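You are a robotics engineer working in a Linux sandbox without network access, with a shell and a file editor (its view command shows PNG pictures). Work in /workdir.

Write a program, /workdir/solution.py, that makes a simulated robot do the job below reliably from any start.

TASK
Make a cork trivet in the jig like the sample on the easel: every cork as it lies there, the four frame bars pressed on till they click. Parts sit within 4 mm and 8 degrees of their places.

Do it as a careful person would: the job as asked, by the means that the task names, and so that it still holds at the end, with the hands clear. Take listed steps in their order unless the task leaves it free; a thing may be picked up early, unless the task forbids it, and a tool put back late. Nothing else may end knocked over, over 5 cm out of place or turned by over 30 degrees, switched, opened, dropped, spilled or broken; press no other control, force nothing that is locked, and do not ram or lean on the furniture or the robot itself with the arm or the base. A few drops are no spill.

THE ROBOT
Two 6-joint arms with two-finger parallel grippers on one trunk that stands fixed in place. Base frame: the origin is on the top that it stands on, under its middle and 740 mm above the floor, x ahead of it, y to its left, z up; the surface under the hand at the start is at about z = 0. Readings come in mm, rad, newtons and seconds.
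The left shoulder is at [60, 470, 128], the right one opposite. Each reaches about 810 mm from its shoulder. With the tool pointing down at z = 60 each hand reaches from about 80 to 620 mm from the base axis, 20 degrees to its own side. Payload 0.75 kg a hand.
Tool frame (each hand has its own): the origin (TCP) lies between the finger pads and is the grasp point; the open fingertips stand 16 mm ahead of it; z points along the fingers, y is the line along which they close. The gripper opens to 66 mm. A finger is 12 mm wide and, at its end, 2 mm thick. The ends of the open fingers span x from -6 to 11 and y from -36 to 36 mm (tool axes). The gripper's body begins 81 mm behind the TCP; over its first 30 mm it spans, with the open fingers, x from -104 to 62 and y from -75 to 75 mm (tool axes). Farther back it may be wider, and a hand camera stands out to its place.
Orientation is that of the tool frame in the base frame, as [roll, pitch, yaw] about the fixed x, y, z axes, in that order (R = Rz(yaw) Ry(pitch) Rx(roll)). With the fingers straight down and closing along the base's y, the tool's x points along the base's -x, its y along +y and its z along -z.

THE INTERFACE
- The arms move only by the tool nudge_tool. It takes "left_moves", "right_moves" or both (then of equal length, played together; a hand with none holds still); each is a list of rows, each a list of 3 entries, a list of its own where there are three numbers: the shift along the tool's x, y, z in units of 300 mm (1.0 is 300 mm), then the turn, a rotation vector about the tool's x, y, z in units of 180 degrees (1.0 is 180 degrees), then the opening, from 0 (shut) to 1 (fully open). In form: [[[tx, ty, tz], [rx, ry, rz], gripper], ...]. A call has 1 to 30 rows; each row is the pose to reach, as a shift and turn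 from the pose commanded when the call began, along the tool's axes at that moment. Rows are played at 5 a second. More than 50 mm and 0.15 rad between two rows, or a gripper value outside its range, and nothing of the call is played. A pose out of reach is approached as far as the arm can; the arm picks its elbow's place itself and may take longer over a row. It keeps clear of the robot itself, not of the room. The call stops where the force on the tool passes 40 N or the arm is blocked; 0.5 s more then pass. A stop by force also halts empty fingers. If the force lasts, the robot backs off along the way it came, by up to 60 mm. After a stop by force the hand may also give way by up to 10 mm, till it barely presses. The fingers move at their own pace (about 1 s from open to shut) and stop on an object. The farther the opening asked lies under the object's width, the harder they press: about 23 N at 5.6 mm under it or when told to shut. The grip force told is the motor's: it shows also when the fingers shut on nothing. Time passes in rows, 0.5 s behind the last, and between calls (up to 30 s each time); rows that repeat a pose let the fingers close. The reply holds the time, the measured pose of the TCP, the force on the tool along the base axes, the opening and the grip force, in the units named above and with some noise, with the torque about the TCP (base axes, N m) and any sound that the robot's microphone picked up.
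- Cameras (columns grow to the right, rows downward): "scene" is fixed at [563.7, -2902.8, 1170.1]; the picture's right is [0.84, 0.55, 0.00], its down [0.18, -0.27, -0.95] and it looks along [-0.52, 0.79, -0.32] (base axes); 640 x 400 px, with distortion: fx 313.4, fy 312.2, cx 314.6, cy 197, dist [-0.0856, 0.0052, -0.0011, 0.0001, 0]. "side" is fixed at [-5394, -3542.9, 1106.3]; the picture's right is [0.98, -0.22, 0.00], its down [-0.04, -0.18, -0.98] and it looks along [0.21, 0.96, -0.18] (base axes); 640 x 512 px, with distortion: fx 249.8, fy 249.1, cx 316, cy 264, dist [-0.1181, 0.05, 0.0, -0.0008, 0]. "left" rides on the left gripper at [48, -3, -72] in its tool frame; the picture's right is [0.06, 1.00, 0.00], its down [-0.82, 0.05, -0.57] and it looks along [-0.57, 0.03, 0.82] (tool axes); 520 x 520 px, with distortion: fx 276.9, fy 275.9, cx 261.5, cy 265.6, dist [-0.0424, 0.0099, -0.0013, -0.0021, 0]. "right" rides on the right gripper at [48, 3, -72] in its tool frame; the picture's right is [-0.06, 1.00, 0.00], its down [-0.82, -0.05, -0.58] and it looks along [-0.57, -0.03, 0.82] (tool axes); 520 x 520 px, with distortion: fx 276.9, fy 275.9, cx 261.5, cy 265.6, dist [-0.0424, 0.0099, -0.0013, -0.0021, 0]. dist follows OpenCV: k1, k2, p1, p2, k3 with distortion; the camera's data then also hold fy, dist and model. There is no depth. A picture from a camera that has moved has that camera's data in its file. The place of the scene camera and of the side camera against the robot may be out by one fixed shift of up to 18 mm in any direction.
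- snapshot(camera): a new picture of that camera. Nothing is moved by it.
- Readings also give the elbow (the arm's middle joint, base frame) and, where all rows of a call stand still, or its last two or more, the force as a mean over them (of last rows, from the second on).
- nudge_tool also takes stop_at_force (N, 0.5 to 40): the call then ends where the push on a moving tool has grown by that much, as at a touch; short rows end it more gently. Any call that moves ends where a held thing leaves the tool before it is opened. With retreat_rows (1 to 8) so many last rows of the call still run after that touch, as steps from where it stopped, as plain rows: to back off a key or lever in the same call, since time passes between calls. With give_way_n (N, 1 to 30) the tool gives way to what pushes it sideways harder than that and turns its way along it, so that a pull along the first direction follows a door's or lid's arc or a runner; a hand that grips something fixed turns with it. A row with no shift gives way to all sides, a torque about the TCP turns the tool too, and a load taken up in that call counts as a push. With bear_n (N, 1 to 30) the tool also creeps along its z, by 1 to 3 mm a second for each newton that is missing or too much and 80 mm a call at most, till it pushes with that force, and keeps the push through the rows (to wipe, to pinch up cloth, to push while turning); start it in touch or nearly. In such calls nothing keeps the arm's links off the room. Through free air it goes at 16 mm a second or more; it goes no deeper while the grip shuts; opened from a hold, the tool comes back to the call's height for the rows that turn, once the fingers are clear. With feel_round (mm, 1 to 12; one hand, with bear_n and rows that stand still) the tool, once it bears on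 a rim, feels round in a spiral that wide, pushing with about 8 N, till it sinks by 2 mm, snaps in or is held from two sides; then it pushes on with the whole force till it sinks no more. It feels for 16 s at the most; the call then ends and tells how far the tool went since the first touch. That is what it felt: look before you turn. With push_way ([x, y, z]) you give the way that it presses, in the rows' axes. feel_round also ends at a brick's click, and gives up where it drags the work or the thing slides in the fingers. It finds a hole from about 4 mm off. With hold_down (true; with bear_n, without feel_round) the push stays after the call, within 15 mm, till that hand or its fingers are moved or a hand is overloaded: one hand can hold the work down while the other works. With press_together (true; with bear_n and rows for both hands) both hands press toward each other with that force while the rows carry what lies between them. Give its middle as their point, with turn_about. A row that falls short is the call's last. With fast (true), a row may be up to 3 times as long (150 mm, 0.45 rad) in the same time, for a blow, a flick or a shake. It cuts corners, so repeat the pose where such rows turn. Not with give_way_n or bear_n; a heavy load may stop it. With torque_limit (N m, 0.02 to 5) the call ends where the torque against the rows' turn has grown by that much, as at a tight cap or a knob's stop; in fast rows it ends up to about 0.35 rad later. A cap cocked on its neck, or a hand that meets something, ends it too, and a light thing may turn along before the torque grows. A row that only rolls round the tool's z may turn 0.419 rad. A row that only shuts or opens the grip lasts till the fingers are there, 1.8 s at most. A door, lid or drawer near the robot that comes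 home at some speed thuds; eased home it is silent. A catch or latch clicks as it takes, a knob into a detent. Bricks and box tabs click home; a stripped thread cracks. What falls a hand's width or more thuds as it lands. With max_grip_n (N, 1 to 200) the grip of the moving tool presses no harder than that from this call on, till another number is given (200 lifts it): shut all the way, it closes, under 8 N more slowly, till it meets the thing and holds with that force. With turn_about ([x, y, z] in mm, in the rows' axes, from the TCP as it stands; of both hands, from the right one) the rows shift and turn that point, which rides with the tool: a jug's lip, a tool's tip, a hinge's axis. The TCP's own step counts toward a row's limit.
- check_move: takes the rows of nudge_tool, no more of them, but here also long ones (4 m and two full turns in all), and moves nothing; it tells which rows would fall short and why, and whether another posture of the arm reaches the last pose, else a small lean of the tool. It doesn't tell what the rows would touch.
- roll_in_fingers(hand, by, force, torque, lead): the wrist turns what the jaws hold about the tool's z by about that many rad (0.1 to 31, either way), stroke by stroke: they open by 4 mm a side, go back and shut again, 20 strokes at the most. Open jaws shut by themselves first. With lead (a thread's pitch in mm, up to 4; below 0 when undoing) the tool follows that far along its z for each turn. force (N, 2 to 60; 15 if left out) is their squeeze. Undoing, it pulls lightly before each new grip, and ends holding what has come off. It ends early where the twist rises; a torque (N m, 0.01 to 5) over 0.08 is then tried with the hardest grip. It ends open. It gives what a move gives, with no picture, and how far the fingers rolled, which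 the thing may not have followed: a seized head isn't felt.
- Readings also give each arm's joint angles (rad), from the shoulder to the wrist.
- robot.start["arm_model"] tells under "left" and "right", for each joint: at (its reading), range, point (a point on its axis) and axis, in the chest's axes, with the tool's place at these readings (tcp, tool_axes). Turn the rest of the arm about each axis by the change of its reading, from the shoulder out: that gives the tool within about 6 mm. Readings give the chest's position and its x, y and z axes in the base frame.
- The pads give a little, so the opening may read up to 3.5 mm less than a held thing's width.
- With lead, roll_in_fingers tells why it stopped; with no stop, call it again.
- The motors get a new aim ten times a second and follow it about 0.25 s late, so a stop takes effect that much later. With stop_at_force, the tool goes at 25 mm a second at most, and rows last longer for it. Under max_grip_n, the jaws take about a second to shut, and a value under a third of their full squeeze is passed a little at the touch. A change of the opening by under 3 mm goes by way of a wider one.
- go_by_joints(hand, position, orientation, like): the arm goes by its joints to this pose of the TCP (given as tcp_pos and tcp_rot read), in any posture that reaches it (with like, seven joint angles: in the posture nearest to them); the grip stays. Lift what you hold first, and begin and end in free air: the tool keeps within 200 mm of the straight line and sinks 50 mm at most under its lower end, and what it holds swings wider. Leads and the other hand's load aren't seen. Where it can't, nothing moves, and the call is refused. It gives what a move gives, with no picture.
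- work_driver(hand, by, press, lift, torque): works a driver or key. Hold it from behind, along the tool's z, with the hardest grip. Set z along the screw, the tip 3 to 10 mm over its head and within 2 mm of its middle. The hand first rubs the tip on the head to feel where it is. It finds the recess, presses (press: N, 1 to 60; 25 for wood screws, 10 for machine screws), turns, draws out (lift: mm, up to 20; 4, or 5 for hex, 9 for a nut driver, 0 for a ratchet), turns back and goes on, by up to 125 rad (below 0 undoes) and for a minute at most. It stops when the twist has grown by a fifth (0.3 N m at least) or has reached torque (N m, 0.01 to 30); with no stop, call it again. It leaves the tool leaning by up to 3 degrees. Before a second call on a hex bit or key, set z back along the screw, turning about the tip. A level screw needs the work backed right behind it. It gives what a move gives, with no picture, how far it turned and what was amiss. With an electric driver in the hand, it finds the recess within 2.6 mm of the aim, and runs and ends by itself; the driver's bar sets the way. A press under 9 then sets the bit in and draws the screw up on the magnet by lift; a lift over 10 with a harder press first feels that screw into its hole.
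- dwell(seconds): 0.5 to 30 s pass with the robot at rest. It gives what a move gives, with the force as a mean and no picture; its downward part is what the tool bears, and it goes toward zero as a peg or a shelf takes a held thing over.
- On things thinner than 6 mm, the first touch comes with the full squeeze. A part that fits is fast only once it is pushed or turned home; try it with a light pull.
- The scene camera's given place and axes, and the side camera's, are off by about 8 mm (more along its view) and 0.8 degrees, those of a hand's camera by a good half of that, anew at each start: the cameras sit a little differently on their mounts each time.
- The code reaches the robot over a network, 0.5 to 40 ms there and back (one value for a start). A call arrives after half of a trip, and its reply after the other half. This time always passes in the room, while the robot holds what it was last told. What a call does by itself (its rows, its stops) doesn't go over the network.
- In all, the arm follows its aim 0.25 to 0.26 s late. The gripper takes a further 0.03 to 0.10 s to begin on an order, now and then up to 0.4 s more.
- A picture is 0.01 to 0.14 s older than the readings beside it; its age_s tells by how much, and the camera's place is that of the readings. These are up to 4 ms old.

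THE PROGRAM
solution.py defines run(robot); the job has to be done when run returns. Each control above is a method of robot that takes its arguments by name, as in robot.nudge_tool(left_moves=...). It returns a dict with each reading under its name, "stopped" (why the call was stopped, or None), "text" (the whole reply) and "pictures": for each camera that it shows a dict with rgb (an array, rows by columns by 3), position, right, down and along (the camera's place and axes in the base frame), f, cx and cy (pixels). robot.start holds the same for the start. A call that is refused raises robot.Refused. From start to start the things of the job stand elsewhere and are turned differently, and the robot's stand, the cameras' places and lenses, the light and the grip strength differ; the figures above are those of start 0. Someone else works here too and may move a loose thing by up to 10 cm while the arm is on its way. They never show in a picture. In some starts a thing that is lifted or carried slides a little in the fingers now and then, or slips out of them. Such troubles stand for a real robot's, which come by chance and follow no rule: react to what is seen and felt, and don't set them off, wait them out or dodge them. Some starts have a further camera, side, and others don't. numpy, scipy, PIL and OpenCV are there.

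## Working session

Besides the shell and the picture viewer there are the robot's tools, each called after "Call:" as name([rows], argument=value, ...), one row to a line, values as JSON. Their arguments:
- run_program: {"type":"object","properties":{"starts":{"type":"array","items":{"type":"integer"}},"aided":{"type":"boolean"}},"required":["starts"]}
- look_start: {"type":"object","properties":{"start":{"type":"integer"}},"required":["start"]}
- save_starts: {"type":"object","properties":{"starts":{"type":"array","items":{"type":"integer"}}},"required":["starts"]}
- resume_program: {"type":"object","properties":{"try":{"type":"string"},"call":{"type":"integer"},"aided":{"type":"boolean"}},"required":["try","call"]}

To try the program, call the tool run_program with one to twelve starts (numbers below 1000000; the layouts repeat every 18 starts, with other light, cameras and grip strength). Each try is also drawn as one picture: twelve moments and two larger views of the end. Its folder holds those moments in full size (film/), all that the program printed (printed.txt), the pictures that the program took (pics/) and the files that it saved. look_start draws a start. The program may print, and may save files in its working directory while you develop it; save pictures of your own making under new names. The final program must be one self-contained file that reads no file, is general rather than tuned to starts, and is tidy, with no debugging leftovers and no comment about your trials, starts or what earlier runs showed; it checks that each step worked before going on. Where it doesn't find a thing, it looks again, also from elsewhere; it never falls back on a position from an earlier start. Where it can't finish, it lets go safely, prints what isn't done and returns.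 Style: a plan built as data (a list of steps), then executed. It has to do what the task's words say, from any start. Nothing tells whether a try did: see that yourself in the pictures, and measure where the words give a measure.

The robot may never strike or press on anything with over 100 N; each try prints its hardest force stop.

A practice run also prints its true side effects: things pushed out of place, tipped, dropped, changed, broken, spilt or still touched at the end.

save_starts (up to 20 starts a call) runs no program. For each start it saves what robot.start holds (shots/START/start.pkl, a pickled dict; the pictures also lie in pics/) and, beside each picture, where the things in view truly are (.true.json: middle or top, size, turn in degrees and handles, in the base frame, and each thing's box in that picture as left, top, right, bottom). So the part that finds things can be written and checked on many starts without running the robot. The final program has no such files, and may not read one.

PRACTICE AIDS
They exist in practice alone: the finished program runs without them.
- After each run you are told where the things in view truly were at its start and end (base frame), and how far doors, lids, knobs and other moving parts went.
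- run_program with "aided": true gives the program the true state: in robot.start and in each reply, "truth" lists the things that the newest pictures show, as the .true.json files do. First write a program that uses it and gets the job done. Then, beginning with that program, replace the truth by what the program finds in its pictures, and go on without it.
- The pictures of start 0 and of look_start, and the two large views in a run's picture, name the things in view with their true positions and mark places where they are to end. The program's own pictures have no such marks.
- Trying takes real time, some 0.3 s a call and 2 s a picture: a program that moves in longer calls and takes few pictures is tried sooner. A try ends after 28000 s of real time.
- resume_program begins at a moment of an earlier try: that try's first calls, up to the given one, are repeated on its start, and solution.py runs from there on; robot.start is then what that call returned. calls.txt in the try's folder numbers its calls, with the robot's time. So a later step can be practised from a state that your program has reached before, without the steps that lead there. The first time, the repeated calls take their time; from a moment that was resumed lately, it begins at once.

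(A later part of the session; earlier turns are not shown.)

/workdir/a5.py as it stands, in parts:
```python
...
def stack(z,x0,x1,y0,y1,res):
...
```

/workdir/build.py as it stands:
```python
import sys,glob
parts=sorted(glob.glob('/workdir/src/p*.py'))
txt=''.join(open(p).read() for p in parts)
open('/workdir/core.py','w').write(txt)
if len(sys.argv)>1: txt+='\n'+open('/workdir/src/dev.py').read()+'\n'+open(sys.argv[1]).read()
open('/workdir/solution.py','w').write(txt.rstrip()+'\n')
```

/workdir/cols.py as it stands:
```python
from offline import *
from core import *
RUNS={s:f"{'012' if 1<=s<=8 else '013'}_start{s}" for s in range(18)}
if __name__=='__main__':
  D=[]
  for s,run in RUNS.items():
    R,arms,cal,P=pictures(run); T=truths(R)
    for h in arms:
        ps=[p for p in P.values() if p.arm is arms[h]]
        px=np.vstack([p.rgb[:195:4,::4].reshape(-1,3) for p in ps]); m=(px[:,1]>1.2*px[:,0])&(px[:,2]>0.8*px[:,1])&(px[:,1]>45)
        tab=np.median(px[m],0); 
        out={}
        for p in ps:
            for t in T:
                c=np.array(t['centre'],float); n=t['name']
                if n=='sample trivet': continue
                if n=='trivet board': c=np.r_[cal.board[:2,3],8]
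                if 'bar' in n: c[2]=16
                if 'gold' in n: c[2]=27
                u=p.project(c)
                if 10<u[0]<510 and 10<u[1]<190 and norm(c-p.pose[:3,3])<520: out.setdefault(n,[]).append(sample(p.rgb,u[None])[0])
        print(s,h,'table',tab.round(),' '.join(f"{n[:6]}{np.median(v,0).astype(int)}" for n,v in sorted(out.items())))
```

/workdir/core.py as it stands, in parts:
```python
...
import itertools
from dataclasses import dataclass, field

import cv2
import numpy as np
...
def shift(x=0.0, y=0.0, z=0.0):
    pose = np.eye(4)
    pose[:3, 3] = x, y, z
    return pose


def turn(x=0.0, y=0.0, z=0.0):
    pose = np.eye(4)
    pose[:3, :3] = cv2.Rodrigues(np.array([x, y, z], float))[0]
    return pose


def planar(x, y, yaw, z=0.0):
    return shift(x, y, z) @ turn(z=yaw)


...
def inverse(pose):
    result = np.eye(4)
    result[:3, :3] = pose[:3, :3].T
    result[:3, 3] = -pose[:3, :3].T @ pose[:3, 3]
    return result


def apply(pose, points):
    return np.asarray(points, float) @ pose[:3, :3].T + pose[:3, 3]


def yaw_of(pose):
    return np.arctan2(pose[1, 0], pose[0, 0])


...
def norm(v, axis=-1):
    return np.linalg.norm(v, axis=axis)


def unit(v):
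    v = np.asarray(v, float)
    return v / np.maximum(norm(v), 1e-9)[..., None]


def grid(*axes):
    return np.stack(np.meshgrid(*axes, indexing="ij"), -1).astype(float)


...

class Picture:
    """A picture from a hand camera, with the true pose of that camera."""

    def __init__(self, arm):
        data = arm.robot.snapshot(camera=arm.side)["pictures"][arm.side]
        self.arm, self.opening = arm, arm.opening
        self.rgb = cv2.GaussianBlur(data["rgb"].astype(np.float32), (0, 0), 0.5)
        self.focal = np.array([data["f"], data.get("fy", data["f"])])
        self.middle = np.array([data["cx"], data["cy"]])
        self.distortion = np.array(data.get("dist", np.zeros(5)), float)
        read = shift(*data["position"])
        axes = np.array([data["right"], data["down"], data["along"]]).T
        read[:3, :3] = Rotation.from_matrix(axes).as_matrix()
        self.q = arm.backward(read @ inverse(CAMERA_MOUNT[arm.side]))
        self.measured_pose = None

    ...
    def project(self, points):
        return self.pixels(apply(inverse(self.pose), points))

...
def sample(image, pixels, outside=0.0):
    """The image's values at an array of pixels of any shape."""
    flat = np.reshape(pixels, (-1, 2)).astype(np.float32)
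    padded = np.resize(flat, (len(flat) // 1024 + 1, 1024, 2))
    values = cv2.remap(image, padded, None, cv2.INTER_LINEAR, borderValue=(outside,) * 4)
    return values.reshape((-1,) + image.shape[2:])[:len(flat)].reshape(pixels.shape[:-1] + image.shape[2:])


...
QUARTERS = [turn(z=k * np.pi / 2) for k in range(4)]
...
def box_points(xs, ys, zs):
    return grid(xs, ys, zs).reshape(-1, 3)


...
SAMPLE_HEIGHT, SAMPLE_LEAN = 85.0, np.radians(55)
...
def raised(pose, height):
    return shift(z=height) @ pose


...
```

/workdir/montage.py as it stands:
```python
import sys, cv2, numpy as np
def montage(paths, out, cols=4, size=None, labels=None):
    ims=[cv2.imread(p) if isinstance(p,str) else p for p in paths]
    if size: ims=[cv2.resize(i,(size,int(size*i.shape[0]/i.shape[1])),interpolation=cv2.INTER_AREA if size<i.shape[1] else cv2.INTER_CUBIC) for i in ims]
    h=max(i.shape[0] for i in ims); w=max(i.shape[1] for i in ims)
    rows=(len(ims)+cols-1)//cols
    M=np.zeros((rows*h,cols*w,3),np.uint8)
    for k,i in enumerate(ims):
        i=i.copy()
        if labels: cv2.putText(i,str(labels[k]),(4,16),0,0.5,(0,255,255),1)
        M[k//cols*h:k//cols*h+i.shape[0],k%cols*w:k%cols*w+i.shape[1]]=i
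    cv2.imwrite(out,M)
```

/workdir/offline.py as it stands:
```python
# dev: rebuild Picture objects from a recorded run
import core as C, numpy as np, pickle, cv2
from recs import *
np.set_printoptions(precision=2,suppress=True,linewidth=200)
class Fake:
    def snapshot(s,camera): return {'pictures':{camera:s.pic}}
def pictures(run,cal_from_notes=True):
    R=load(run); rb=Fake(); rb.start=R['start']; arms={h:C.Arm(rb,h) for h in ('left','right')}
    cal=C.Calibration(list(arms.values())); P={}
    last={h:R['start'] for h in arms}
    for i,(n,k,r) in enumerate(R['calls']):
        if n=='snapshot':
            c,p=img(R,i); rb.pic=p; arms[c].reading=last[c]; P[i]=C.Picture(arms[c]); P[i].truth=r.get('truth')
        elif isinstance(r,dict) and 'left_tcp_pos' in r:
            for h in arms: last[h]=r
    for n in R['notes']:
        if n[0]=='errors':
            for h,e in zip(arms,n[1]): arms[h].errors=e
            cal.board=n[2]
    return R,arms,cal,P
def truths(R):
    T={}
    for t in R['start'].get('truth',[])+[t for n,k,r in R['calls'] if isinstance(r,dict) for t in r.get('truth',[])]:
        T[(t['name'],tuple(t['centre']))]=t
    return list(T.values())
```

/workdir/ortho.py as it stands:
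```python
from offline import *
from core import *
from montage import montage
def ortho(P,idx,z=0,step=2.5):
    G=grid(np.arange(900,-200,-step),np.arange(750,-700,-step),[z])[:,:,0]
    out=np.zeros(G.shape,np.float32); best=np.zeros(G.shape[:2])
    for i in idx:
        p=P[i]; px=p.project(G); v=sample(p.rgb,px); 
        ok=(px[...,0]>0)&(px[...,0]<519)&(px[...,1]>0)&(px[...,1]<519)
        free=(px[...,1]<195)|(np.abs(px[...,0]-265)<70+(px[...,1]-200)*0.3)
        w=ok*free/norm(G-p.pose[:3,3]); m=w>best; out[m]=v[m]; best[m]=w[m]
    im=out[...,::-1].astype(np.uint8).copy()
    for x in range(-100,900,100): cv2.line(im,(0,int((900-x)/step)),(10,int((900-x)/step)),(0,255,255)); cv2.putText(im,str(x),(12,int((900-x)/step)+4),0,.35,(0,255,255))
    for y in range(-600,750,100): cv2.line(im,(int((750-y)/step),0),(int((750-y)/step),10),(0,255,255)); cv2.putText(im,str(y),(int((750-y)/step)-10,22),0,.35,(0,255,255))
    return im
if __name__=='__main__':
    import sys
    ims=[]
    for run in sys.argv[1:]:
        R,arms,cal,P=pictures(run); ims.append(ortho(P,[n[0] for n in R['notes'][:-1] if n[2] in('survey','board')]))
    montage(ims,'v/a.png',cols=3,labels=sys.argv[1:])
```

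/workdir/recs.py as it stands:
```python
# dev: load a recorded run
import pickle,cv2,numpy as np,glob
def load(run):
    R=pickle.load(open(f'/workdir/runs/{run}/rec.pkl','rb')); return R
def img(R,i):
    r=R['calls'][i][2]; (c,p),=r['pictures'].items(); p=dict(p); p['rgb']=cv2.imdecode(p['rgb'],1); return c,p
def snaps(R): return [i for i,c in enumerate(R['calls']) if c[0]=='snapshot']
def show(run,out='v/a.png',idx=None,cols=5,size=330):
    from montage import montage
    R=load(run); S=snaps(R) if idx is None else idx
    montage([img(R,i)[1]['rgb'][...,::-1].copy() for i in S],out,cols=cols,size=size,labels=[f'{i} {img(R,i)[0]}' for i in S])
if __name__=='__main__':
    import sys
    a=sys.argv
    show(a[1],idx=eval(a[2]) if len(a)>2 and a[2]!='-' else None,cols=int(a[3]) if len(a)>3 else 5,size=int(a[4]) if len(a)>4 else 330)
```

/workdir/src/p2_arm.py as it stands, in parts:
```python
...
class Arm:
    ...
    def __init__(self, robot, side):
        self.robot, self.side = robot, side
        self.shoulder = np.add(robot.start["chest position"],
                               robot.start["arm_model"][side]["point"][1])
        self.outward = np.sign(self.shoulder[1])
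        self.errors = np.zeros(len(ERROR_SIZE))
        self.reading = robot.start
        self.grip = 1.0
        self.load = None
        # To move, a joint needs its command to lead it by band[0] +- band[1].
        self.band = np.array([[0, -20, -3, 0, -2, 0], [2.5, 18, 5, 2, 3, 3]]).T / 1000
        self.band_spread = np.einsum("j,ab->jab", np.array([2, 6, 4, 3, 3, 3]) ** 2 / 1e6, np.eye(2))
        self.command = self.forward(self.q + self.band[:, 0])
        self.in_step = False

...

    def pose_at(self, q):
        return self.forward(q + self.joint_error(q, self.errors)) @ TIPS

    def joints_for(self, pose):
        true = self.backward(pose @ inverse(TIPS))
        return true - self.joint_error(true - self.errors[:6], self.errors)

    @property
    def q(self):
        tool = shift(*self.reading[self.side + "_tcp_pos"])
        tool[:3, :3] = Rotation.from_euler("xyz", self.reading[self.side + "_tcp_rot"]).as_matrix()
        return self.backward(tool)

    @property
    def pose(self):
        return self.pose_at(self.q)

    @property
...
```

View /workdir/v/a.png

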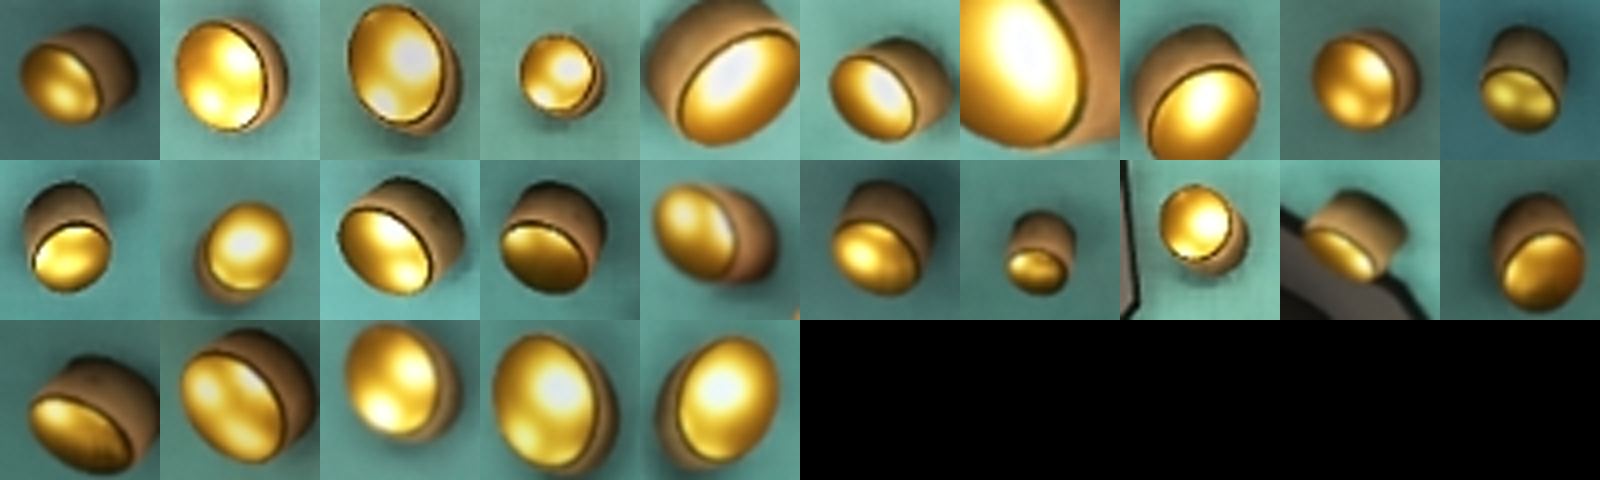

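```bash
cd /workdir && python - <<'E'
p='/workdir/src/p3_pictures.py'; s=open(p).read()
s=s.replace('''        self.rgb = cv2.GaussianBlur(data["rgb"].astype(np.float32), (0, 0), 0.5)
''','''        self.rgb = cv2.GaussianBlur(data["rgb"].astype(np.float32), (0, 0), 0.5)
        self.rgb *= self.white_balance()
''')
s=s.replace('''    @property
    def pose(self):
        return self.arm.camera_at''','''    def white_balance(self):
        """The gains that give the table its usual colour, learnt over all this camera's pictures."""
        pixels = self.rgb[::6, ::6].reshape(-1, 3)
        red, green, blue = pixels.T
        table = pixels[(green > 1.25 * red) & (blue > 0.8 * green) & (green > 70)]
        if len(table) > 800:
            self.arm.gains.append(TABLE_COLOUR / np.median(table / table[:, 1:2], axis=0))
        return np.median(self.arm.gains, axis=0) if self.arm.gains else 1.0

    @cached_property
    def colours(self):
        """Where each colour shows, and where the picture shows anything but the black robot."""
        red, green, blue = np.moveaxis(self.rgb + 1, -1, 0)
        g, b = green / red, blue / green
        robot = (self.rgb.max(-1) < 95) & (np.ptp(self.rgb, axis=-1) < 6 + 0.15 * green)
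        masks = dict(
            table=(g > 1.2) & (b > 0.78), wall=(g > 1.1) & (b < 0.78), warm=(g < 1.1) & ~robot,
            red=(g < 0.62) & (b > 0.92), brown=(g > 0.45) & (g < 0.72) & (b > 0.48) & (b < 0.9),
            pale=(g > 0.72) & (g < 1.08) & (b > 0.47) & (b < 0.74), gold=(g > 0.55) & (g < 1.08) & (b < 0.47),
            white=(g > 0.85) & (g < 1.1) & (b > 0.8) & (green > 110))
        colours = {name: (mask & ~robot).astype(np.float32) for name, mask in masks.items()}
        colours["cork"] = colours["pale"] + colours["red"]
        colours["seen"] = 1 - cv2.dilate(cv2.erode(robot.astype(np.float32), np.ones((5, 5))), np.ones((9, 9)))
        return colours

    @property
    def pose(self):
        return self.arm.camera_at''')
s=s.replace('''class Picture:''','''TABLE_COLOUR = np.array([0.635, 1.0, 0.935])


class Picture:''')
open(p,'w').write(s)
p='/workdir/src/p2_arm.py'; s=open(p).read()
s=s.replace("        self.load = None\n","        self.load = None\n        self.gains = []\n")
open(p,'w').write(s)
p='/workdir/src/p1_geometry.py'; s=open(p).read()
s=s.replace("from dataclasses import dataclass, field\n","from dataclasses import dataclass, field\nfrom functools import cached_property\n")
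open(p,'w').write(s)
E
cat > src/p6_search.py <<'E'
# ---------------------------------------------------------------------------- finding things

CORK_RADIUS, CORK_HALF = 12.0, 22.0
GOLD_RADIUS, GOLD_HEIGHT = 13.0, 27.0
BAR_HALF = {"long": 78.0, "short": 59.5}
BAR_WIDTH, BAR_HEIGHT = 18.0, 16.0
# The corks' places on the board, quarter by quarter from the outer to the inner groove.
# A cork's axis is the y of its frame, and here it points out to the frame bar.
GROOVES = [quarter @ shift(across, 37, 20) for quarter in QUARTERS for across in (47.6, 22.8, -1.9)]


class TopView:
    """The colours that some pictures show on level planes over a part of the table."""

    def __init__(self, pictures, low, high, step, hidden=None):
        self.pictures, self.step = pictures, step
        self.places = grid(np.arange(low[0], high[0], step), np.arange(low[1], high[1], step), [0])[:, :, 0]
        self.pixels, self.maps, self.seen = {}, {}, []
        for picture in pictures:
            seen = picture.colours["seen"].copy()
            if hidden is not None:
                cover(seen, picture, hidden)
            self.seen.append(seen / picture.pose[2, 3] ** 2)

    def map(self, colour, heights):
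        """How surely each place has this colour at all of these heights."""
        if (colour, heights) not in self.maps:
            total, weights = 0, 1e-30
            for k, picture in enumerate(self.pictures):
                for z in heights:
                    if (k, z) not in self.pixels:
                        self.pixels[k, z] = picture.project(self.places + [0, 0, z])
                value = np.min([sample(picture.colours[colour], self.pixels[k, z]) for z in heights], axis=0)
                weight = np.min([sample(self.seen[k], self.pixels[k, z]) for z in heights], axis=0)
                weight = weight * (picture.pose[2, 3] / norm(self.places - picture.pose[:3, 3])) ** 4
                total, weights = total + value * weight, weights + weight
            self.maps[colour, heights] = (total / weights).astype(np.float32)
        return self.maps[colour, heights]

    def score(self, pattern, yaw):
        """How well a pattern of (weight, colour, heights, points) fits at each place."""
        score = 0
        for weight, colour, heights, points in pattern:
            cells = np.round(apply(turn(z=yaw), points)[:, :2] / self.step).astype(int)
            half = np.abs(cells).max()
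            kernel = np.zeros((2 * half + 1,) * 2, np.float32)
            np.add.at(kernel, tuple((cells + half).T), weight / len(cells))
            score = score + cv2.filter2D(self.map(colour, heights), -1, kernel, borderType=cv2.BORDER_CONSTANT)
        return score

    def search(self, pattern, yaws, least):
        """The score and pose of each place where the pattern fits best locally, the best first."""
        scores = np.array([cv2.GaussianBlur(self.score(pattern, yaw), (0, 0), 0.8) for yaw in yaws])
        best = scores.max(0)
        peaks = np.argwhere((best > least) & (best >= cv2.dilate(best, np.ones((7, 7)))))
        found = [(best[i, j], planar(*self.places[i, j, :2], yaws[scores[:, i, j].argmax()])) for i, j in peaks]
        return sorted(found, key=lambda hit: -hit[0])


def cover(mask, picture, corners):
    """Blanks out what a convex thing with these corners hides in a picture."""
    pairs = np.array(list(itertools.combinations(corners, 2)))
    pixels = picture.project(pairs[:, :1] + np.linspace(0, 1, 12)[:, None] * (pairs[:, 1:] - pairs[:, :1]))
    pixels = pixels[pixels[..., 0] > -999]
    if len(pixels) > 2:
        cv2.fillConvexPoly(mask, cv2.convexHull(pixels.astype(np.int32)), 0)


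def strips(xs, ys):
    """Points filling a rectangle and its mirror images."""
    points = box_points(np.arange(xs[0], xs[1] + 0.1), np.arange(ys[0], ys[1] + 0.1), [0])
    return np.vstack([points * [sx, sy, 1] for sx in (-1, 1) for sy in (-1, 1)])


def ring(inner, outer):
    points = strips((0, outer), (0, outer))
    return points[(norm(points) >= inner) & (norm(points) <= outer)]


def cork_pattern(colour):
    return [(1, colour, (14, 24), strips((0, 9), (0, 19))),
            (-0.5, colour, (14, 24), strips((14, 20), (0, 19))), (-0.5, colour, (14, 24), strips((0, 9), (25, 31)))]


def bar_pattern(half):
    return [(0.7, "brown", (2, 14), strips((0, half - 3), (0, 6))), (0.3, "table", (8,), strips((0, half), (15, 22))),
            (-0.5, "brown", (2, 14), strips((0, half), (13, 20))),
            (-0.5, "brown", (2, 14), strips((half + 3, half + 15), (0, 6)))]


def sample_frame(easel):
    return easel @ shift(z=SAMPLE_HEIGHT) @ turn(y=-SAMPLE_LEAN)


def easel_pattern():
    """Level strips of the label, the sample's frame bars and its corks."""
    pattern = []
    for weight, colour, up, out, across in [
            (0.15, "white", 95, 0, (0, 85)), (0.15, "white", 127, 0, (0, 85)), (0.1, "brown", 69, 24, (0, 75)),
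            (0.1, "brown", -69, 24, (0, 75)), (0.1, "cork", 30, 30, (0, 55)), (0.1, "cork", -30, 30, (0, 55)),
            (0.15, "brown", 30, 24, (64, 74)), (0.15, "brown", -30, 24, (64, 74)),
            (-0.3, "white", 111, 0, (98, 115)), (-0.2, "white", 82, 0, (0, 85))]:
        x, _, z = apply(sample_frame(np.eye(4)), [up, 0, out])
        pattern.append((weight, colour, (round(z),), strips((0, 1), across) + [x, 0, 0]))
    return pattern


PATTERNS = {
    "pale": cork_pattern("pale"), "red": cork_pattern("red"),
    "long": bar_pattern(BAR_HALF["long"]), "short": bar_pattern(BAR_HALF["short"]),
    "gold": [(0.6, "warm", (4, 24), ring(0, 10)), (0.6, "gold", (25,), ring(0, 10)), (-0.9, "warm", (4, 24), ring(16, 24))]}
EASEL_CORNERS = np.vstack([box_points([-78, 102], [-100, 100], [0]), box_points([-78], [-100, 100], [45]),
                           box_points([10], [-100, 100], [180]), box_points([75, 102], [-100, 100], [202])])


def find_easel(pictures, low, high):
    rough = TopView(pictures, low, high, 6).search(easel_pattern(), np.radians(np.arange(-60, 61, 6)), 0.45)
    if not rough:
        return None
    middle, yaw = rough[0][1][:2, 3], yaw_of(rough[0][1])
    fine = TopView(pictures, middle - 150, middle + 150, 2).search(easel_pattern(), yaw + np.radians(np.arange(-8, 9)), 0.5)
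    return fine[0][1] if fine else None


def read_sample(pictures, easel):
    """The colour of the cork in each groove of the sample, or None where that is not plain."""
    votes = np.zeros((len(GROOVES), 3))
    for picture in pictures:
        frame = sample_frame(easel)
        if unit(picture.pose[:3, 3] - frame[:3, 3]) @ frame[:3, 2] > 0.7:
            pixels = picture.project([apply(frame @ groove, box_points([-4, 0, 4], [-10, -5, 0, 5, 10], [10]))
                                      for groove in GROOVES])
            votes += np.transpose([sample(picture.colours[name], pixels).mean(1) for name in ("pale", "red", "seen")])
    return [None if max(pale, red) < max(0.5, 0.5 * seen) else "pale" if pale > red else "red" for pale, red, seen in votes]


def find_table(pictures, middle):
    """How far the table goes ahead and to each side, and which of these edges have a wall."""
    view = TopView(pictures, middle - [300, 850], middle + [650, 850], 6)
    edges, walls = [], []
    for way in np.array([(1, 0), (0, 1), (0, -1)]):
        out, along = view.places[..., :2] @ way, (view.places[..., :2] - middle) @ way[::-1]
        band, axis = np.abs(along) < (450 if way[0] else 220), int(way[0] != 0)
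        table, wall, seen = ((view.map(name, (0,)) * band).sum(axis) for name in ("table", "wall", "seen"))
        out = out.mean(axis)
        table_end = out[table > np.maximum(0.3 * seen, 8)].max()
        beyond = (out > table_end + 10) & (out < table_end + 80)
        edges.append((way, table_end))
        if wall[beyond].sum() >= 0.7 * seen[beyond].sum():
            walls.append(edges[-1])
    return edges, walls


E
python build.py && cat > t2.py <<'E'
from offline import *
from core import *
from cols import RUNS
import time,sys
for s,run in RUNS.items():
    R,arms,cal,P=pictures(run); T=truths(R); t0=time.time()
    pics=[P[n[0]] for n in R['notes'][:-1] if n[2] in('survey','board')]
    B=cal.board[:2,3]
    edges,walls=find_table(pics,B); t1=time.time()
    E=find_easel(pics,(150,-500),(850,500)); t2=time.time()
    tr=[t for t in T if 'sample' in t['name']]
    print(s,'edges',[round(d-B@w) for w,d in edges],'walls',len(walls),'easel',None if E is None else ((E@shift(13.5))[:2,3].round(),round(np.degrees(yaw_of(E)))),[(t['centre'][:2],t['yaw']+90) for t in tr],''.join(c[0] if c else '?' for c in read_sample(pics,E)),round(t1-t0,1),round(t2-t1,1))
    V=TopView(pics,(-80,-edges[2][1]),(edges[0][1],edges[1][1]),3,apply(E,EASEL_CORNERS)); out=''
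    for k,pat in PATTERNS.items():
        H=V.search(pat,[0] if k=='gold' else np.radians(np.arange(0,180,7.5)),0.3)
        H=[h for h in H if np.abs(apply(inverse(cal.board),h[1][:3,3])[:2]).max()>90]
        keep=[]
        for h in H:
            if all(norm(h[1][:2,3]-g[1][:2,3])>(30 if k in('pale','red','gold') else 45) for g in keep): keep.append(h)
        tt=[np.array(t['centre'][:2]) for t in T if t['name'].startswith(k)]
        out+=f' {k}:'+' '.join(f"{h[0]*100:.0f}"+('' if tt and min(norm(h[1][:2,3]-c) for c in tt)<12 else '*') for h in keep[:{'pale':10,'red':6,'gold':3}.get(k,5)])
    print('   ',out,round(time.time()-t2,1))
E
python t2.py
```

```text
0 edges [444, 626, 622] walls 1 easel (array([539., -47.]), -11) [([539.0, -46.0], -11.0)] prpprpprpprp 0.6 0.9
     pale:75 74 72 70 69 68 67* 67 66* 66* red:86 84 84 84 long:76 71 67* 59* 46* short:77 68 59* 59* 51* gold:101 34* 32* 2.2
1 edges [438, 632, 622] walls 1 easel (array([503.,  81.]), 3) [] prpprpprpprp 0.6 0.9
     pale:78 75 75 75 64 60 58 56 41* 39* red:87 87 86 86 long:84 78 68* 54* 52* short:79 71* 62* 62* 55* gold:90 37* 36* 2.0
2 edges [438, 626, 622] walls 1 easel (array([497.,  75.]), -6) [] prpprpprpprp 0.5 0.9
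     pale:79 77 77 74 62 55 55 43 32* red:88 87 85 79 long:78 76 62* 61* 46* short:71 70* 68* 67* 44* gold:84 36* 34* 2.0
3 edges [444, 632, 622] walls 2 easel (array([577.,  66.]), 36) [] prpprpprpprp 0.5 0.9
     pale:82 81 81 81 80 80 64 52 40* 33* red:88 87 87 85 long:83 81 66* 64* 50* short:77 74* 70* 67* 55* gold:81 37* 35* 2.2
4 edges [438, 626, 622] walls 1 easel (array([527.,  99.]), -11) [([526.0, 90.0], -13.0)] prpprpprpprp 0.5 0.9
     pale:77 75 74 74 72* 67* 66 64* 39* 36* red:87 85 84 80 long:84 69 65* 56* 53* short:75 71* 64 59* 56* gold:87 36* 35* 2.2
5 edges [444, 626, 622] walls 1 easel (array([557.,  44.]), 2) [] prpprpprpprp 0.5 0.9
     pale:74 71 68 67 63 53 49 48 red:88 87 86 86 long:82 78 67* 66* 49* short:77 76 68* 61* 51* gold:103 34* 33* 2.2
6 edges [444, 632, 622] walls 1 easel (array([561.,  52.]), 2) [] prpprpprpprp 0.5 0.9
     pale:71 70 66 59 55 48 48 32* red:87 85 84 83 long:80 75 73* 71* 53* short:85 83* 67* 64* 59* gold:105 35* 33* 2.2
7 edges [438, 626, 622] walls 1 easel (array([541., 117.]), 12) [] prpprpprpprp 0.5 0.9
     pale:76 70 70 70 62 56 53 50 37* 35* red:88 88 87 85 long:86 71* 63* 60* 56* short:83* 69 68* 61* 53* gold:92 36* 34* 2.1
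8 edges [444, 626, 628] walls 1 easel (array([ 519., -106.]), 2) [([518.0, -108.0], 2.0)] prpprpprpprp 0.5 0.9
     pale:81 79 77 76 76 76 75 72 55* 43* red:85 84 84 83 long:80 72 70* 67* 47* short:81 77 64* 62* 52* gold:86 36* 34* 2.0
9 edges [444, 626, 622] walls 1 easel (array([523.,  61.]), 3) [([520.0, 63.0], 2.0)] prpprpprpprp 0.5 0.9
     pale:85 82 82 81 79 78 78 76 46* red:85 84 83 77 long:81 80 69* 64* 53* short:80 73 69* 65* 57* gold:97 33* 33* 2.1
10 edges [444, 626, 622] walls 1 easel (array([561., -33.]), 20) [([559.0, -34.0], 20.0)] prpprpprpprp 0.5 0.9
     pale:82 79 76 74 72 71 67 65* 64* 57 red:87 86 84 84 long:85 81 71* 66* 54* short:83 76 70* 67* 60* gold:94 38* 37* 2.1
11 edges [444, 626, 622] walls 1 easel (array([533., -50.]), 1) [([529.0, -48.0], 1.0)] prpprpprpprp 0.5 0.9
     pale:82 82 80 79 79 79 78 77 67* 65* red:86 84 84 80 long:81 79 67* 62* 52* short:78 71 66* 63* 57* gold:96 35* 35* 2.2
12 edges [438, 626, 622] walls 2 easel (array([439.,  -5.]), -11) [([445.0, -7.0], -11.0)] prpprpprpprp 0.5 0.9
     pale:82 81 75 72 58 56 55* 49 45 39* red:88 87 86 85 long:84 78 65* 63* 50* short:74 71 68* 65* 48* gold:90 42* 35* 1.9
13 edges [444, 632, 622] walls 1 easel (array([562.,   4.]), -26) [([558.0, 0.0], -27.0)] prpprpprpprp 0.5 0.9
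     pale:83 81 81 80 79 75 66 66 56* 54* red:85 84 84 82 long:81 77 73* 71* 50* short:85 83 65* 64* 54* gold:100 40* 36* 2.2
14 edges [444, 626, 622] walls 2 easel (array([573.,  12.]), 10) [([575.0, 10.0], 9.0)] prpprpprpprp 0.5 0.9
     pale:84 82 80 74 74 73 72 69 67* 64* red:85 85 85 85 long:80 70 61* 59* 49* short:70 67* 67 54* 47* gold:89 36* 36* 2.2
15 edges [438, 632, 622] walls 1 easel (array([547., -50.]), -18) [] prpprpprpprp 0.5 0.9
     pale:77 73* 72 69 69 65 63* 60 58 red:87 86 86 86 long:74 73 72* 72* 54* short:84 84 61* 58* 56* gold:102 38* 37* 2.2
16 edges [444, 632, 622] walls 1 easel (array([523., 119.]), 4) [([524.0, 120.0], 4.0)] prpprpprpprp 0.5 1.0
     pale:74 74 69 69 62 57 56 52 45* 35* red:88 88 87 87 long:80 68 67* 65* 55* short:78 74 66* 60* 57* gold:91 38* 34* 2.3
17 edges [438, 632, 622] walls 1 easel (array([523.,  32.]), -1) [] prpprpprpprp 0.6 1.0
     pale:78 73 72 71 71 71 71 65 42* red:89 88 88 88 long:81 73* 64* 60 52* short:85* 74 65* 56* 49* gold:94 35* 34* 2.2
```

```bash
cd /workdir && cat > t3.py <<'E'
from offline import *
from core import *
from cols import RUNS
from montage import montage
def classim(p):
    im=np.zeros((520,520,3),np.uint8); c=p.colours
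    for n,col in dict(table=(120,120,0),wall=(0,90,0),red=(200,0,255),brown=(0,50,130),pale=(150,230,255),gold=(0,160,255),white=(255,255,255)).items(): im[c[n]>0]=col
    im[c['seen']==0]=(60,60,60); return im
if __name__=='__main__':
    ims=[]
    for s,k in ((5,1),(6,0),(2,2)):
        R,arms,cal,P=pictures(RUNS[s]); i=snaps(R)[k]; ims+=[np.clip(P[i].rgb,0,255).astype(np.uint8)[...,::-1].copy(),classim(P[i])]
    montage(ims[0::2]+ims[1::2],'v/a.png',cols=3,size=600)
E
python t3.py
```

```text
(no output)
```

View /workdir/v/a.png

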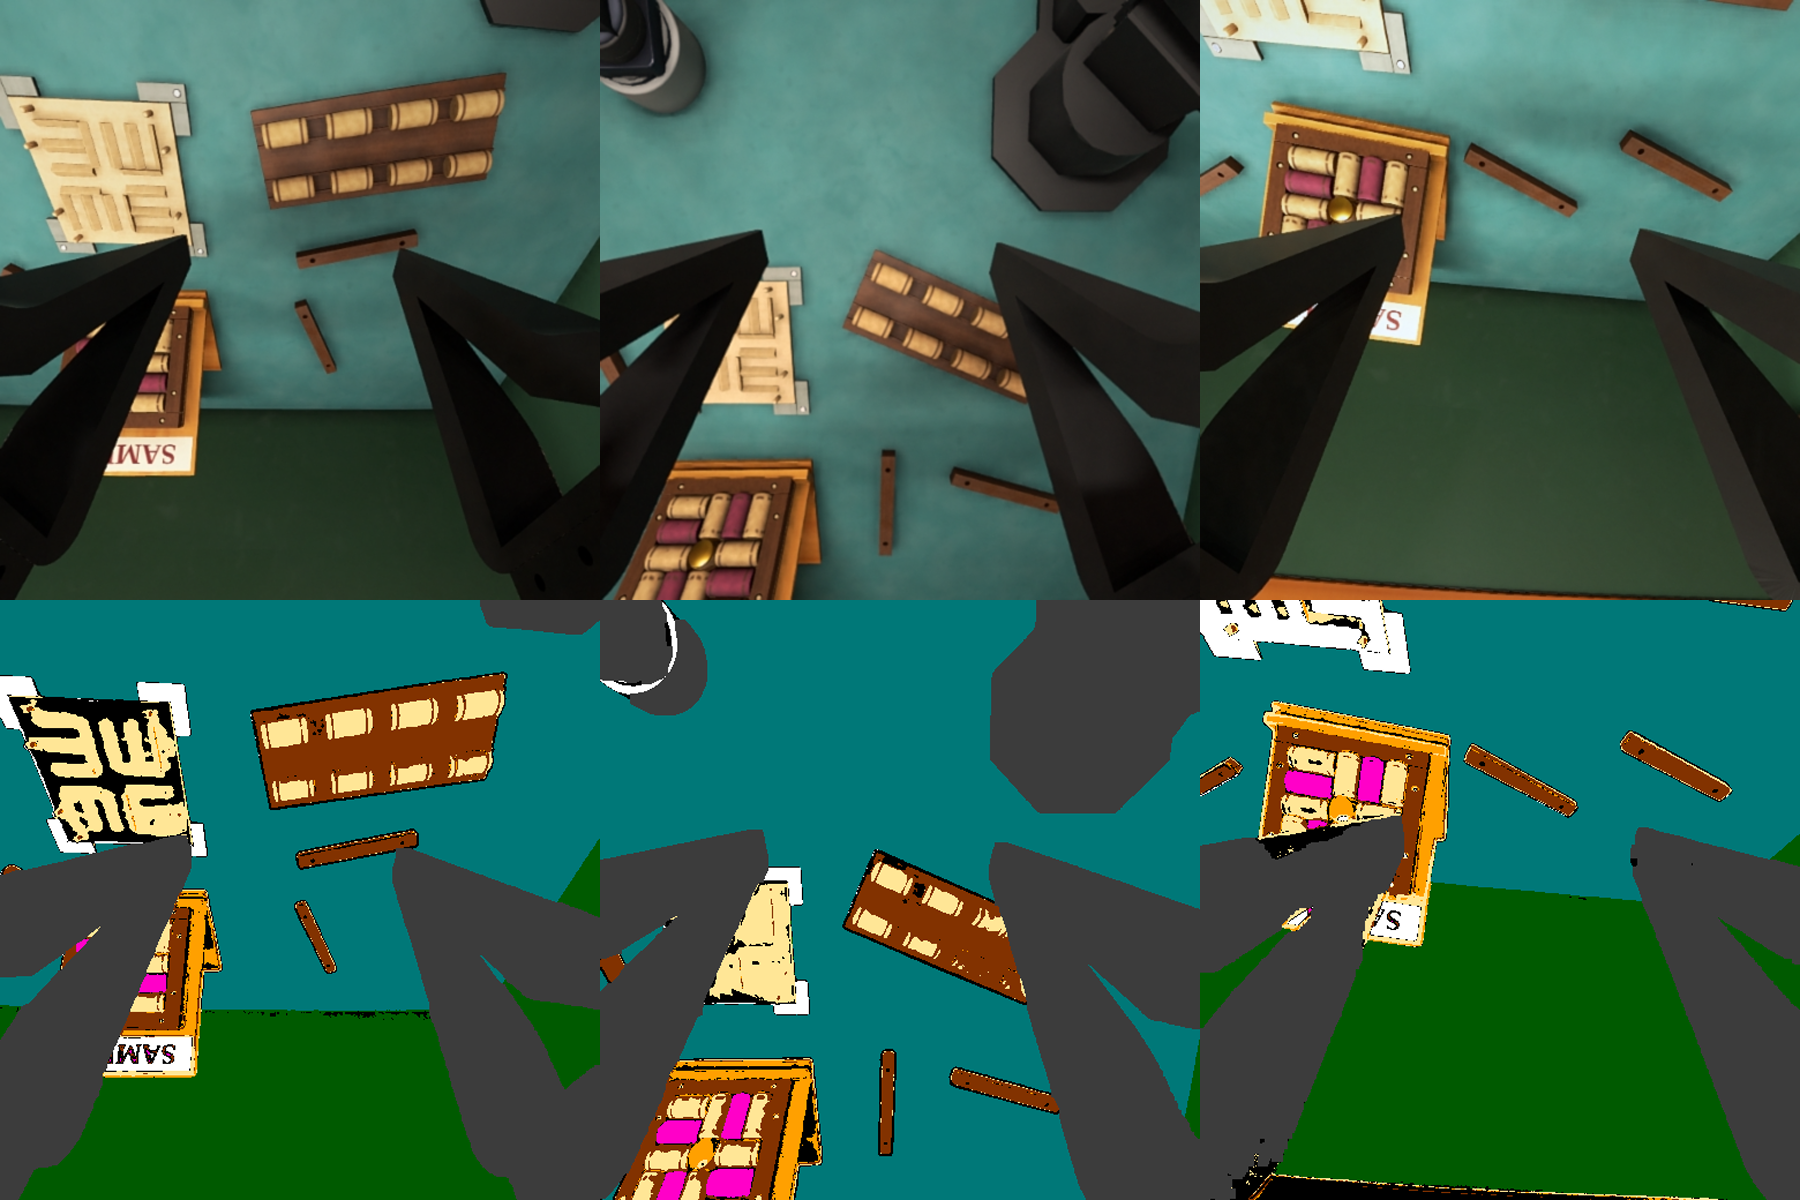

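```bash
cd /workdir && python - <<'E'
p='/workdir/src/p3_pictures.py'; s=open(p).read()
old=s[s.index("    def white_balance"):s.index("    @property\n    def pose(self):\n        return self.arm.camera_at")]
new='''    def balance(self):
        """Evens out the camera's colour cast and notes its exposure, both by the table's colour."""
        pixels = self.rgb[::6, ::6].reshape(-1, 3)
        red, green, blue = pixels.T
        table = pixels[(green > 1.25 * red) & (blue > 0.8 * green) & (green > 70)]
        if len(table) > 800:
            self.arm.table_colours.append(np.median(table, axis=0))
        seen = np.array(self.arm.table_colours or [150 * TABLE_COLOUR])
        self.rgb *= TABLE_COLOUR / np.median(seen / seen[:, 1:2], axis=0)
        self.brightness = seen[-1, 1]

    @cached_property
    def colours(self):
        """Where each colour shows, and where the picture shows anything but the black robot."""
        red, green, blue = np.moveaxis(self.rgb + 1, -1, 0)
        g, b = green / red, blue / green
        paleness = g + 0.1 * np.log(green / self.brightness)
        robot = (self.rgb.max(-1) < 95) & (np.ptp(self.rgb, axis=-1) < 6 + 0.15 * green)
        masks = dict(
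            table=(g > 1.2) & (b > 0.78), wall=(g > 1.1) & (b < 0.78), warm=g < 1.1,
            red=(g < 0.62) & (b > 0.92), brown=(g > 0.45) & (paleness < 0.65) & (b > 0.48) & (b < 0.9),
            pale=(paleness > 0.65) & (g < 1.08) & (b > 0.47) & (b < 0.74), gold=(g > 0.55) & (g < 1.08) & (b < 0.47),
            white=(g > 0.85) & (g < 1.1) & (b > 0.8) & (green > 110))
        colours = {name: (mask & ~robot).astype(np.float32) for name, mask in masks.items()}
        colours["cork"] = colours["pale"] + colours["red"]
        colours["seen"] = 1 - cv2.dilate(cv2.erode(robot.astype(np.float32), np.ones((5, 5))), np.ones((9, 9)))
        return colours

'''
s=s.replace(old,new).replace("        self.rgb *= self.white_balance()\n","        self.balance()\n")
open(p,'w').write(s)
p='/workdir/src/p2_arm.py'; s=open(p).read()
s=s.replace("self.gains = []","self.table_colours = []")
open(p,'w').write(s)
p='/workdir/src/p6_search.py'; s=open(p).read()
s=s.replace("def find_table(pictures, middle):","def find_table(pictures, middle, hidden):").replace("middle + [650, 850], 6)","middle + [650, 850], 6, hidden)")
s=s.replace('''    return [(0.7, "brown", (2, 14), strips((0, half - 3), (0, 6))), (0.3, "table", (8,), strips((0, half), (15, 22))),
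''','''    return [(0.4, "brown", (2, 14), strips((0, half - 16), (0, 6))),
            (0.3, "brown", (2, 14), strips((half - 16, half - 4), (0, 6))), (0.3, "table", (8,), strips((0, half), (15, 22))),
''')
s+='''def find_parts(view, kinds, least=0.5):
    """The parts of these kinds in a top view, each as its score and itself, the best first."""
    found = []
    for kind in kinds:
        yaws = [0.0] if kind == "gold" else np.radians(np.arange(0, 180, 6))
        found += [(score, Part(kind, raised(pose, REST_HEIGHT[kind])))
                  for score, pose in view.search(PATTERNS[kind], yaws, least)]
    kept = []
    for score, part in sorted(found, key=lambda hit: -hit[0]):
        if not any(part.overlaps(other) for _, other in kept):
            kept.append((score, part))
    return kept


'''
s=s.replace('''class TopView:''','''HALF_SIZE = {"pale": (12, 22, 12), "red": (12, 22, 12), "gold": (13, 13, 13.5), "long": (78, 9, 8), "short": (59.5, 9, 8)}
REST_HEIGHT = {"pale": 18.0, "red": 18.0, "gold": 13.5, "long": 8.0, "short": 8.0}


@dataclass(eq=False)
class Part:
    """A cork or a frame bar. The fingers close along the y of its frame."""
    kind: str
    pose: np.ndarray

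    @property
    def place(self):
        return self.pose[:3, 3]

    def corners(self):
        return apply(self.pose, box_points(*[[-half, half] for half in HALF_SIZE[self.kind]]))

    def overlaps(self, other):
        return any(np.all(np.abs(apply(inverse(a.pose), b.place)[:2]) < np.add(HALF_SIZE[a.kind][:2], 7))
                   for a, b in ((self, other), (other, self)))


class TopView:''')
open(p,'w').write(s)
E
python build.py && cat > t2.py <<'E'
from offline import *
from core import *
from cols import RUNS
import time,sys
for s,run in RUNS.items():
    R,arms,cal,P=pictures(run); T=truths(R); t0=time.time()
    pics=[P[n[0]] for n in R['notes'][:-1] if n[2] in('survey','board')]
    B=cal.board[:2,3]
    E=find_easel(pics,(150,-500),(850,500))
    edges,walls=find_table(pics,B,apply(E,EASEL_CORNERS))
    V=TopView(pics,(-80,-edges[2][1]),(edges[0][1],edges[1][1]),3,apply(E,EASEL_CORNERS)); out=''
    H=[h for h in find_parts(V,PATTERNS,0.35) if np.abs(apply(inverse(cal.board),h[1].place)[:2]).max()>90]
    for k in PATTERNS:
        tt=[np.array(t['centre'][:2]) for t in T if t['name'].startswith(k)]
        out+=f' {k}:'+' '.join(f"{h[0]*100:.0f}"+('' if tt and min(norm(h[1].place[:2]-c) for c in tt)<12 else '*') for h in H if h[1].kind==k)
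    print(s,len(walls),out,round(time.time()-t0,1))
E
python t2.py
```

```text
0 2  pale:82 80 80 79 78 78 78 77 67* 66* 65* red:86 84 84 84 long:74 69 42* 40* 40* 39* 39* 39* 39* 38* 38* 38* 38* 38* 37* 37* 37* 37* 37* 37* 37* 37* 37* 37* 36* 36* 36* 36* 36* 35* short:78 71 42* 39* 39* 38* 37* 36* 35* gold:101 4.4
1 2  pale:81 79 78 77 75 69 69 62 41* 38* red:88 87 87 87 long:80 75 44* 40* 40* 40* 39* 39* 39* 38* 38* 38* 38* 38* 37* 37* 37* 37* 37* 37* 37* 36* 36* 36* 36* 36* 36* 36* 36* 36* 36* 36* 35* 35* 35* short:75 64* 46* 44* 39* 39* 38* 37* 37* 37* 36* 36* 36* 36* gold:90 4.3
2 2  pale:78 77 77 71 62 55 55 44 red:88 88 85 80 long:82 78 40* 39* 38* 38* 38* 38* 37* 37* 37* 37* 37* 36* 36* 36* 36* 36* 35* 35* 35* 35* 35* 35* 35* short:66* 62 39* 38* 38* 37* 36* gold:84 4.2
3 2  pale:83 82 81 81 80 80 63 53 37* red:88 87 87 85 long:82 81 41* 40* 40* 39* 39* 39* 38* 38* 38* 37* 37* 37* 36* 36* 36* 36* 36* 36* 36* 35* 35* short:77* 69 45* 41* 41* 40* 39* 38* 38* 38* 37* 36* 35* 35* gold:81 37* 4.4
4 2  pale:81 80 77* 77* 77 76 75 72* 39* 37* red:87 85 84 80 long:77 71 39* 38* 38* 38* 37* 37* 37* 37* 37* 37* 37* 36* 36* 36* 36* 36* 36* 36* 35* 35* 35* 35* 35* short:62 55* 44* 43* 41* 38* 38* 38* 37* gold:87 37* 4.4
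5 2  pale:80 78 75 75 75 72 71 70 red:88 87 86 86 long:83 75 39* 39* 39* 39* 39* 39* 38* 38* 38* 38* 37* 37* 37* 37* 37* 37* 37* 37* 37* 37* 37* 36* 36* 36* 36* 36* 36* short:77 74 45* 43* 40* 40* 38* 38* 37* 35* gold:103 4.2
6 2  pale:84 82 81 80 79 78 73 70 red:87 85 84 83 long:81 81 45* 44* 42* 40* 40* 40* 40* 39* 39* 39* 39* 39* 39* 39* 38* 38* 38* 38* 38* 38* 37* 37* 37* 37* 36* 36* 36* 35* 35* 35* short:85 82* 48* 41* 40* 39* 38* 38* 37* 36* 36* gold:105 4.2
7 2  pale:83 79 78 76 73 71 71 69 37* red:88 88 87 86 long:84 65 42* 39* 39* 39* 39* 38* 38* 38* 38* 38* 38* 37* 37* 37* 37* 37* 36* 36* 35* 35* short:78* 63 59* 44* 42* 42* 41* 41* 40* 38* 38* 37* 36* 36* 35* 35* gold:92 4.2
8 2  pale:84 82 80 80 80 80 79 78 55* 43* 43* red:85 84 83 83 long:73 73 41* 40* 40* 39* 38* 38* 38* 38* 38* 38* 37* 37* 37* 36* 36* 36* 36* 36* 35* 35* 35* 35* short:80 68 42* 41* 41* 38* 36* 36* gold:86 4.0
9 2  pale:86 84 83 83 82 82 81 78 46* red:84 84 82 77 long:84 84 40* 40* 39* 39* 39* 39* 39* 39* 39* 38* 38* 38* 38* 38* 38* 38* 38* 38* 37* 37* 37* 37* 37* 37* 37* 37* 36* 36* 36* 36* 36* 36* short:80 75 41* 41* 41* 40* 39* 36* 35* gold:97 4.2
10 2  pale:86 83 83 82 82 80 79 76 65* 64* 45* red:87 86 84 84 long:82 81 41* 41* 40* 39* 39* 39* 38* 38* 38* 38* 38* 38* 38* 38* 38* 37* 37* 37* 37* 36* 36* 36* 36* 36* 36* 36* 36* 35* short:78 63 47* 41* 41* 40* 40* 39* 38* 35* gold:94 37* 36* 4.2
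11 2  pale:84 83 82 81 81 80 80 78 67* 65* 64* 64* red:86 84 84 80 long:80 74 42* 40* 40* 39* 39* 39* 39* 38* 38* 38* 38* 38* 38* 38* 38* 38* 37* 37* 37* 37* 37* 37* 36* 36* 36* 36* 36* 36* 35* 35* 35* short:71 71 45* 40* 36* 35* gold:96 4.2
12 2  pale:81 80 73 73 57 55* 53 48 43 40* 39* red:88 87 86 86 long:84 81 42* 42* 42* 41* 40* 40* 40* 39* 39* 39* 38* 38* 38* 37* 37* 36* 36* 36* 36* 36* 36* short:69 59 43* 41* 39* 39* 38* 37* 36* 36* gold:90 42* 3.9
13 2  pale:84 84 84 83 82 82 79 77 57* red:85 84 84 83 long:80 77 44* 41* 40* 40* 40* 40* 40* 39* 39* 39* 39* 39* 38* 38* 38* 38* 38* 38* 38* 38* 38* 38* 37* 37* 36* 36* 36* 35* 35* short:83 80 46* 40* 40* 40* 38* 38* 38* 37* 36* 35* gold:100 40* 36* 4.3
14 2  pale:83 82 79 78 76 75 73 73 67* 64* 62* red:85 85 85 84 long:77 71 39* 38* 38* 38* 38* 37* 37* 37* 37* 36* 36* 36* 36* 36* 36* 36* 36* 35* 35* 35* 35* short:67 62 43* 40* 39* 38* 37* 36* 36* 36* 35* gold:89 37* 36* 4.3
15 2  pale:83 80 80* 79 77 75* 72 72 63* red:87 86 86 85 long:77 74 42* 41* 40* 39* 39* 39* 39* 39* 39* 39* 38* 38* 38* 38* 38* 38* 38* 37* 37* 37* 37* 37* 36* 36* 36* 36* short:82 79 43* 40* 40* 40* 39* 38* 38* 38* 36* gold:102 38* 37* 4.4
16 2  pale:82 78 77 76 76 71 71 67 46* red:88 88 87 87 long:80 67 40* 39* 39* 38* 38* 38* 37* 37* 37* 37* 37* 37* 37* 37* 36* 36* 36* 36* 36* 36* 36* 35* short:78 70 42* 42* 41* 41* 38* 37* 36* 36* 36* 35* gold:91 38* 4.4
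17 2  pale:83 80 79 79 78 78 77 75 41* red:89 88 88 88 long:81 60 42* 41* 40* 39* 39* 39* 39* 39* 38* 38* 38* 38* 37* 37* 37* 36* 36* 36* 36* 36* 36* 36* 36* 36* 36* 36* 36* 36* 36* 35* short:83* 72 47* 41* 40* 40* 37* 37* gold:94 4.2
```

```bash
cd /workdir && cat > t4.py <<'E'
from offline import *
from core import *
from cols import RUNS
from montage import montage
from ortho import ortho
import sys
ims=[]
for s in map(int,sys.argv[1:]):
    R,arms,cal,P=pictures(RUNS[s]); idx=[n[0] for n in R['notes'][:-1] if n[2] in('survey','board')]; pics=[P[i] for i in idx]
    B=cal.board[:2,3]; E=find_easel(pics,(150,-500),(850,500)); edges,walls=find_table(pics,B,apply(E,EASEL_CORNERS))
    V=TopView(pics,(-80,-edges[2][1]),(edges[0][1],edges[1][1]),3,apply(E,EASEL_CORNERS))
    im=np.stack([V.map('table',(8,))*0.4+V.map('red',(14,24)),V.map('pale',(14,24))+0.3*V.map('table',(8,)),V.map('brown',(2,14))*0.7+V.map('pale',(14,24))],-1)
    im=cv2.resize((np.clip(im,0,1)*255).astype(np.uint8),None,fx=2,fy=2)
    for sc,p in find_parts(V,PATTERNS,0.45):
        u=((p.place[:2]-V.places[0,0,:2])/1.5).astype(int)[::-1]; cv2.putText(im,f'{p.kind[0]}{sc*100:.0f}',tuple(u),0,.45,(0,255,0),1)
    ims.append(im)
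montage(ims,'v/a.png',cols=2,labels=sys.argv[1:])
E
python t4.py 0 2 4 11
```

```text
(no output)
```

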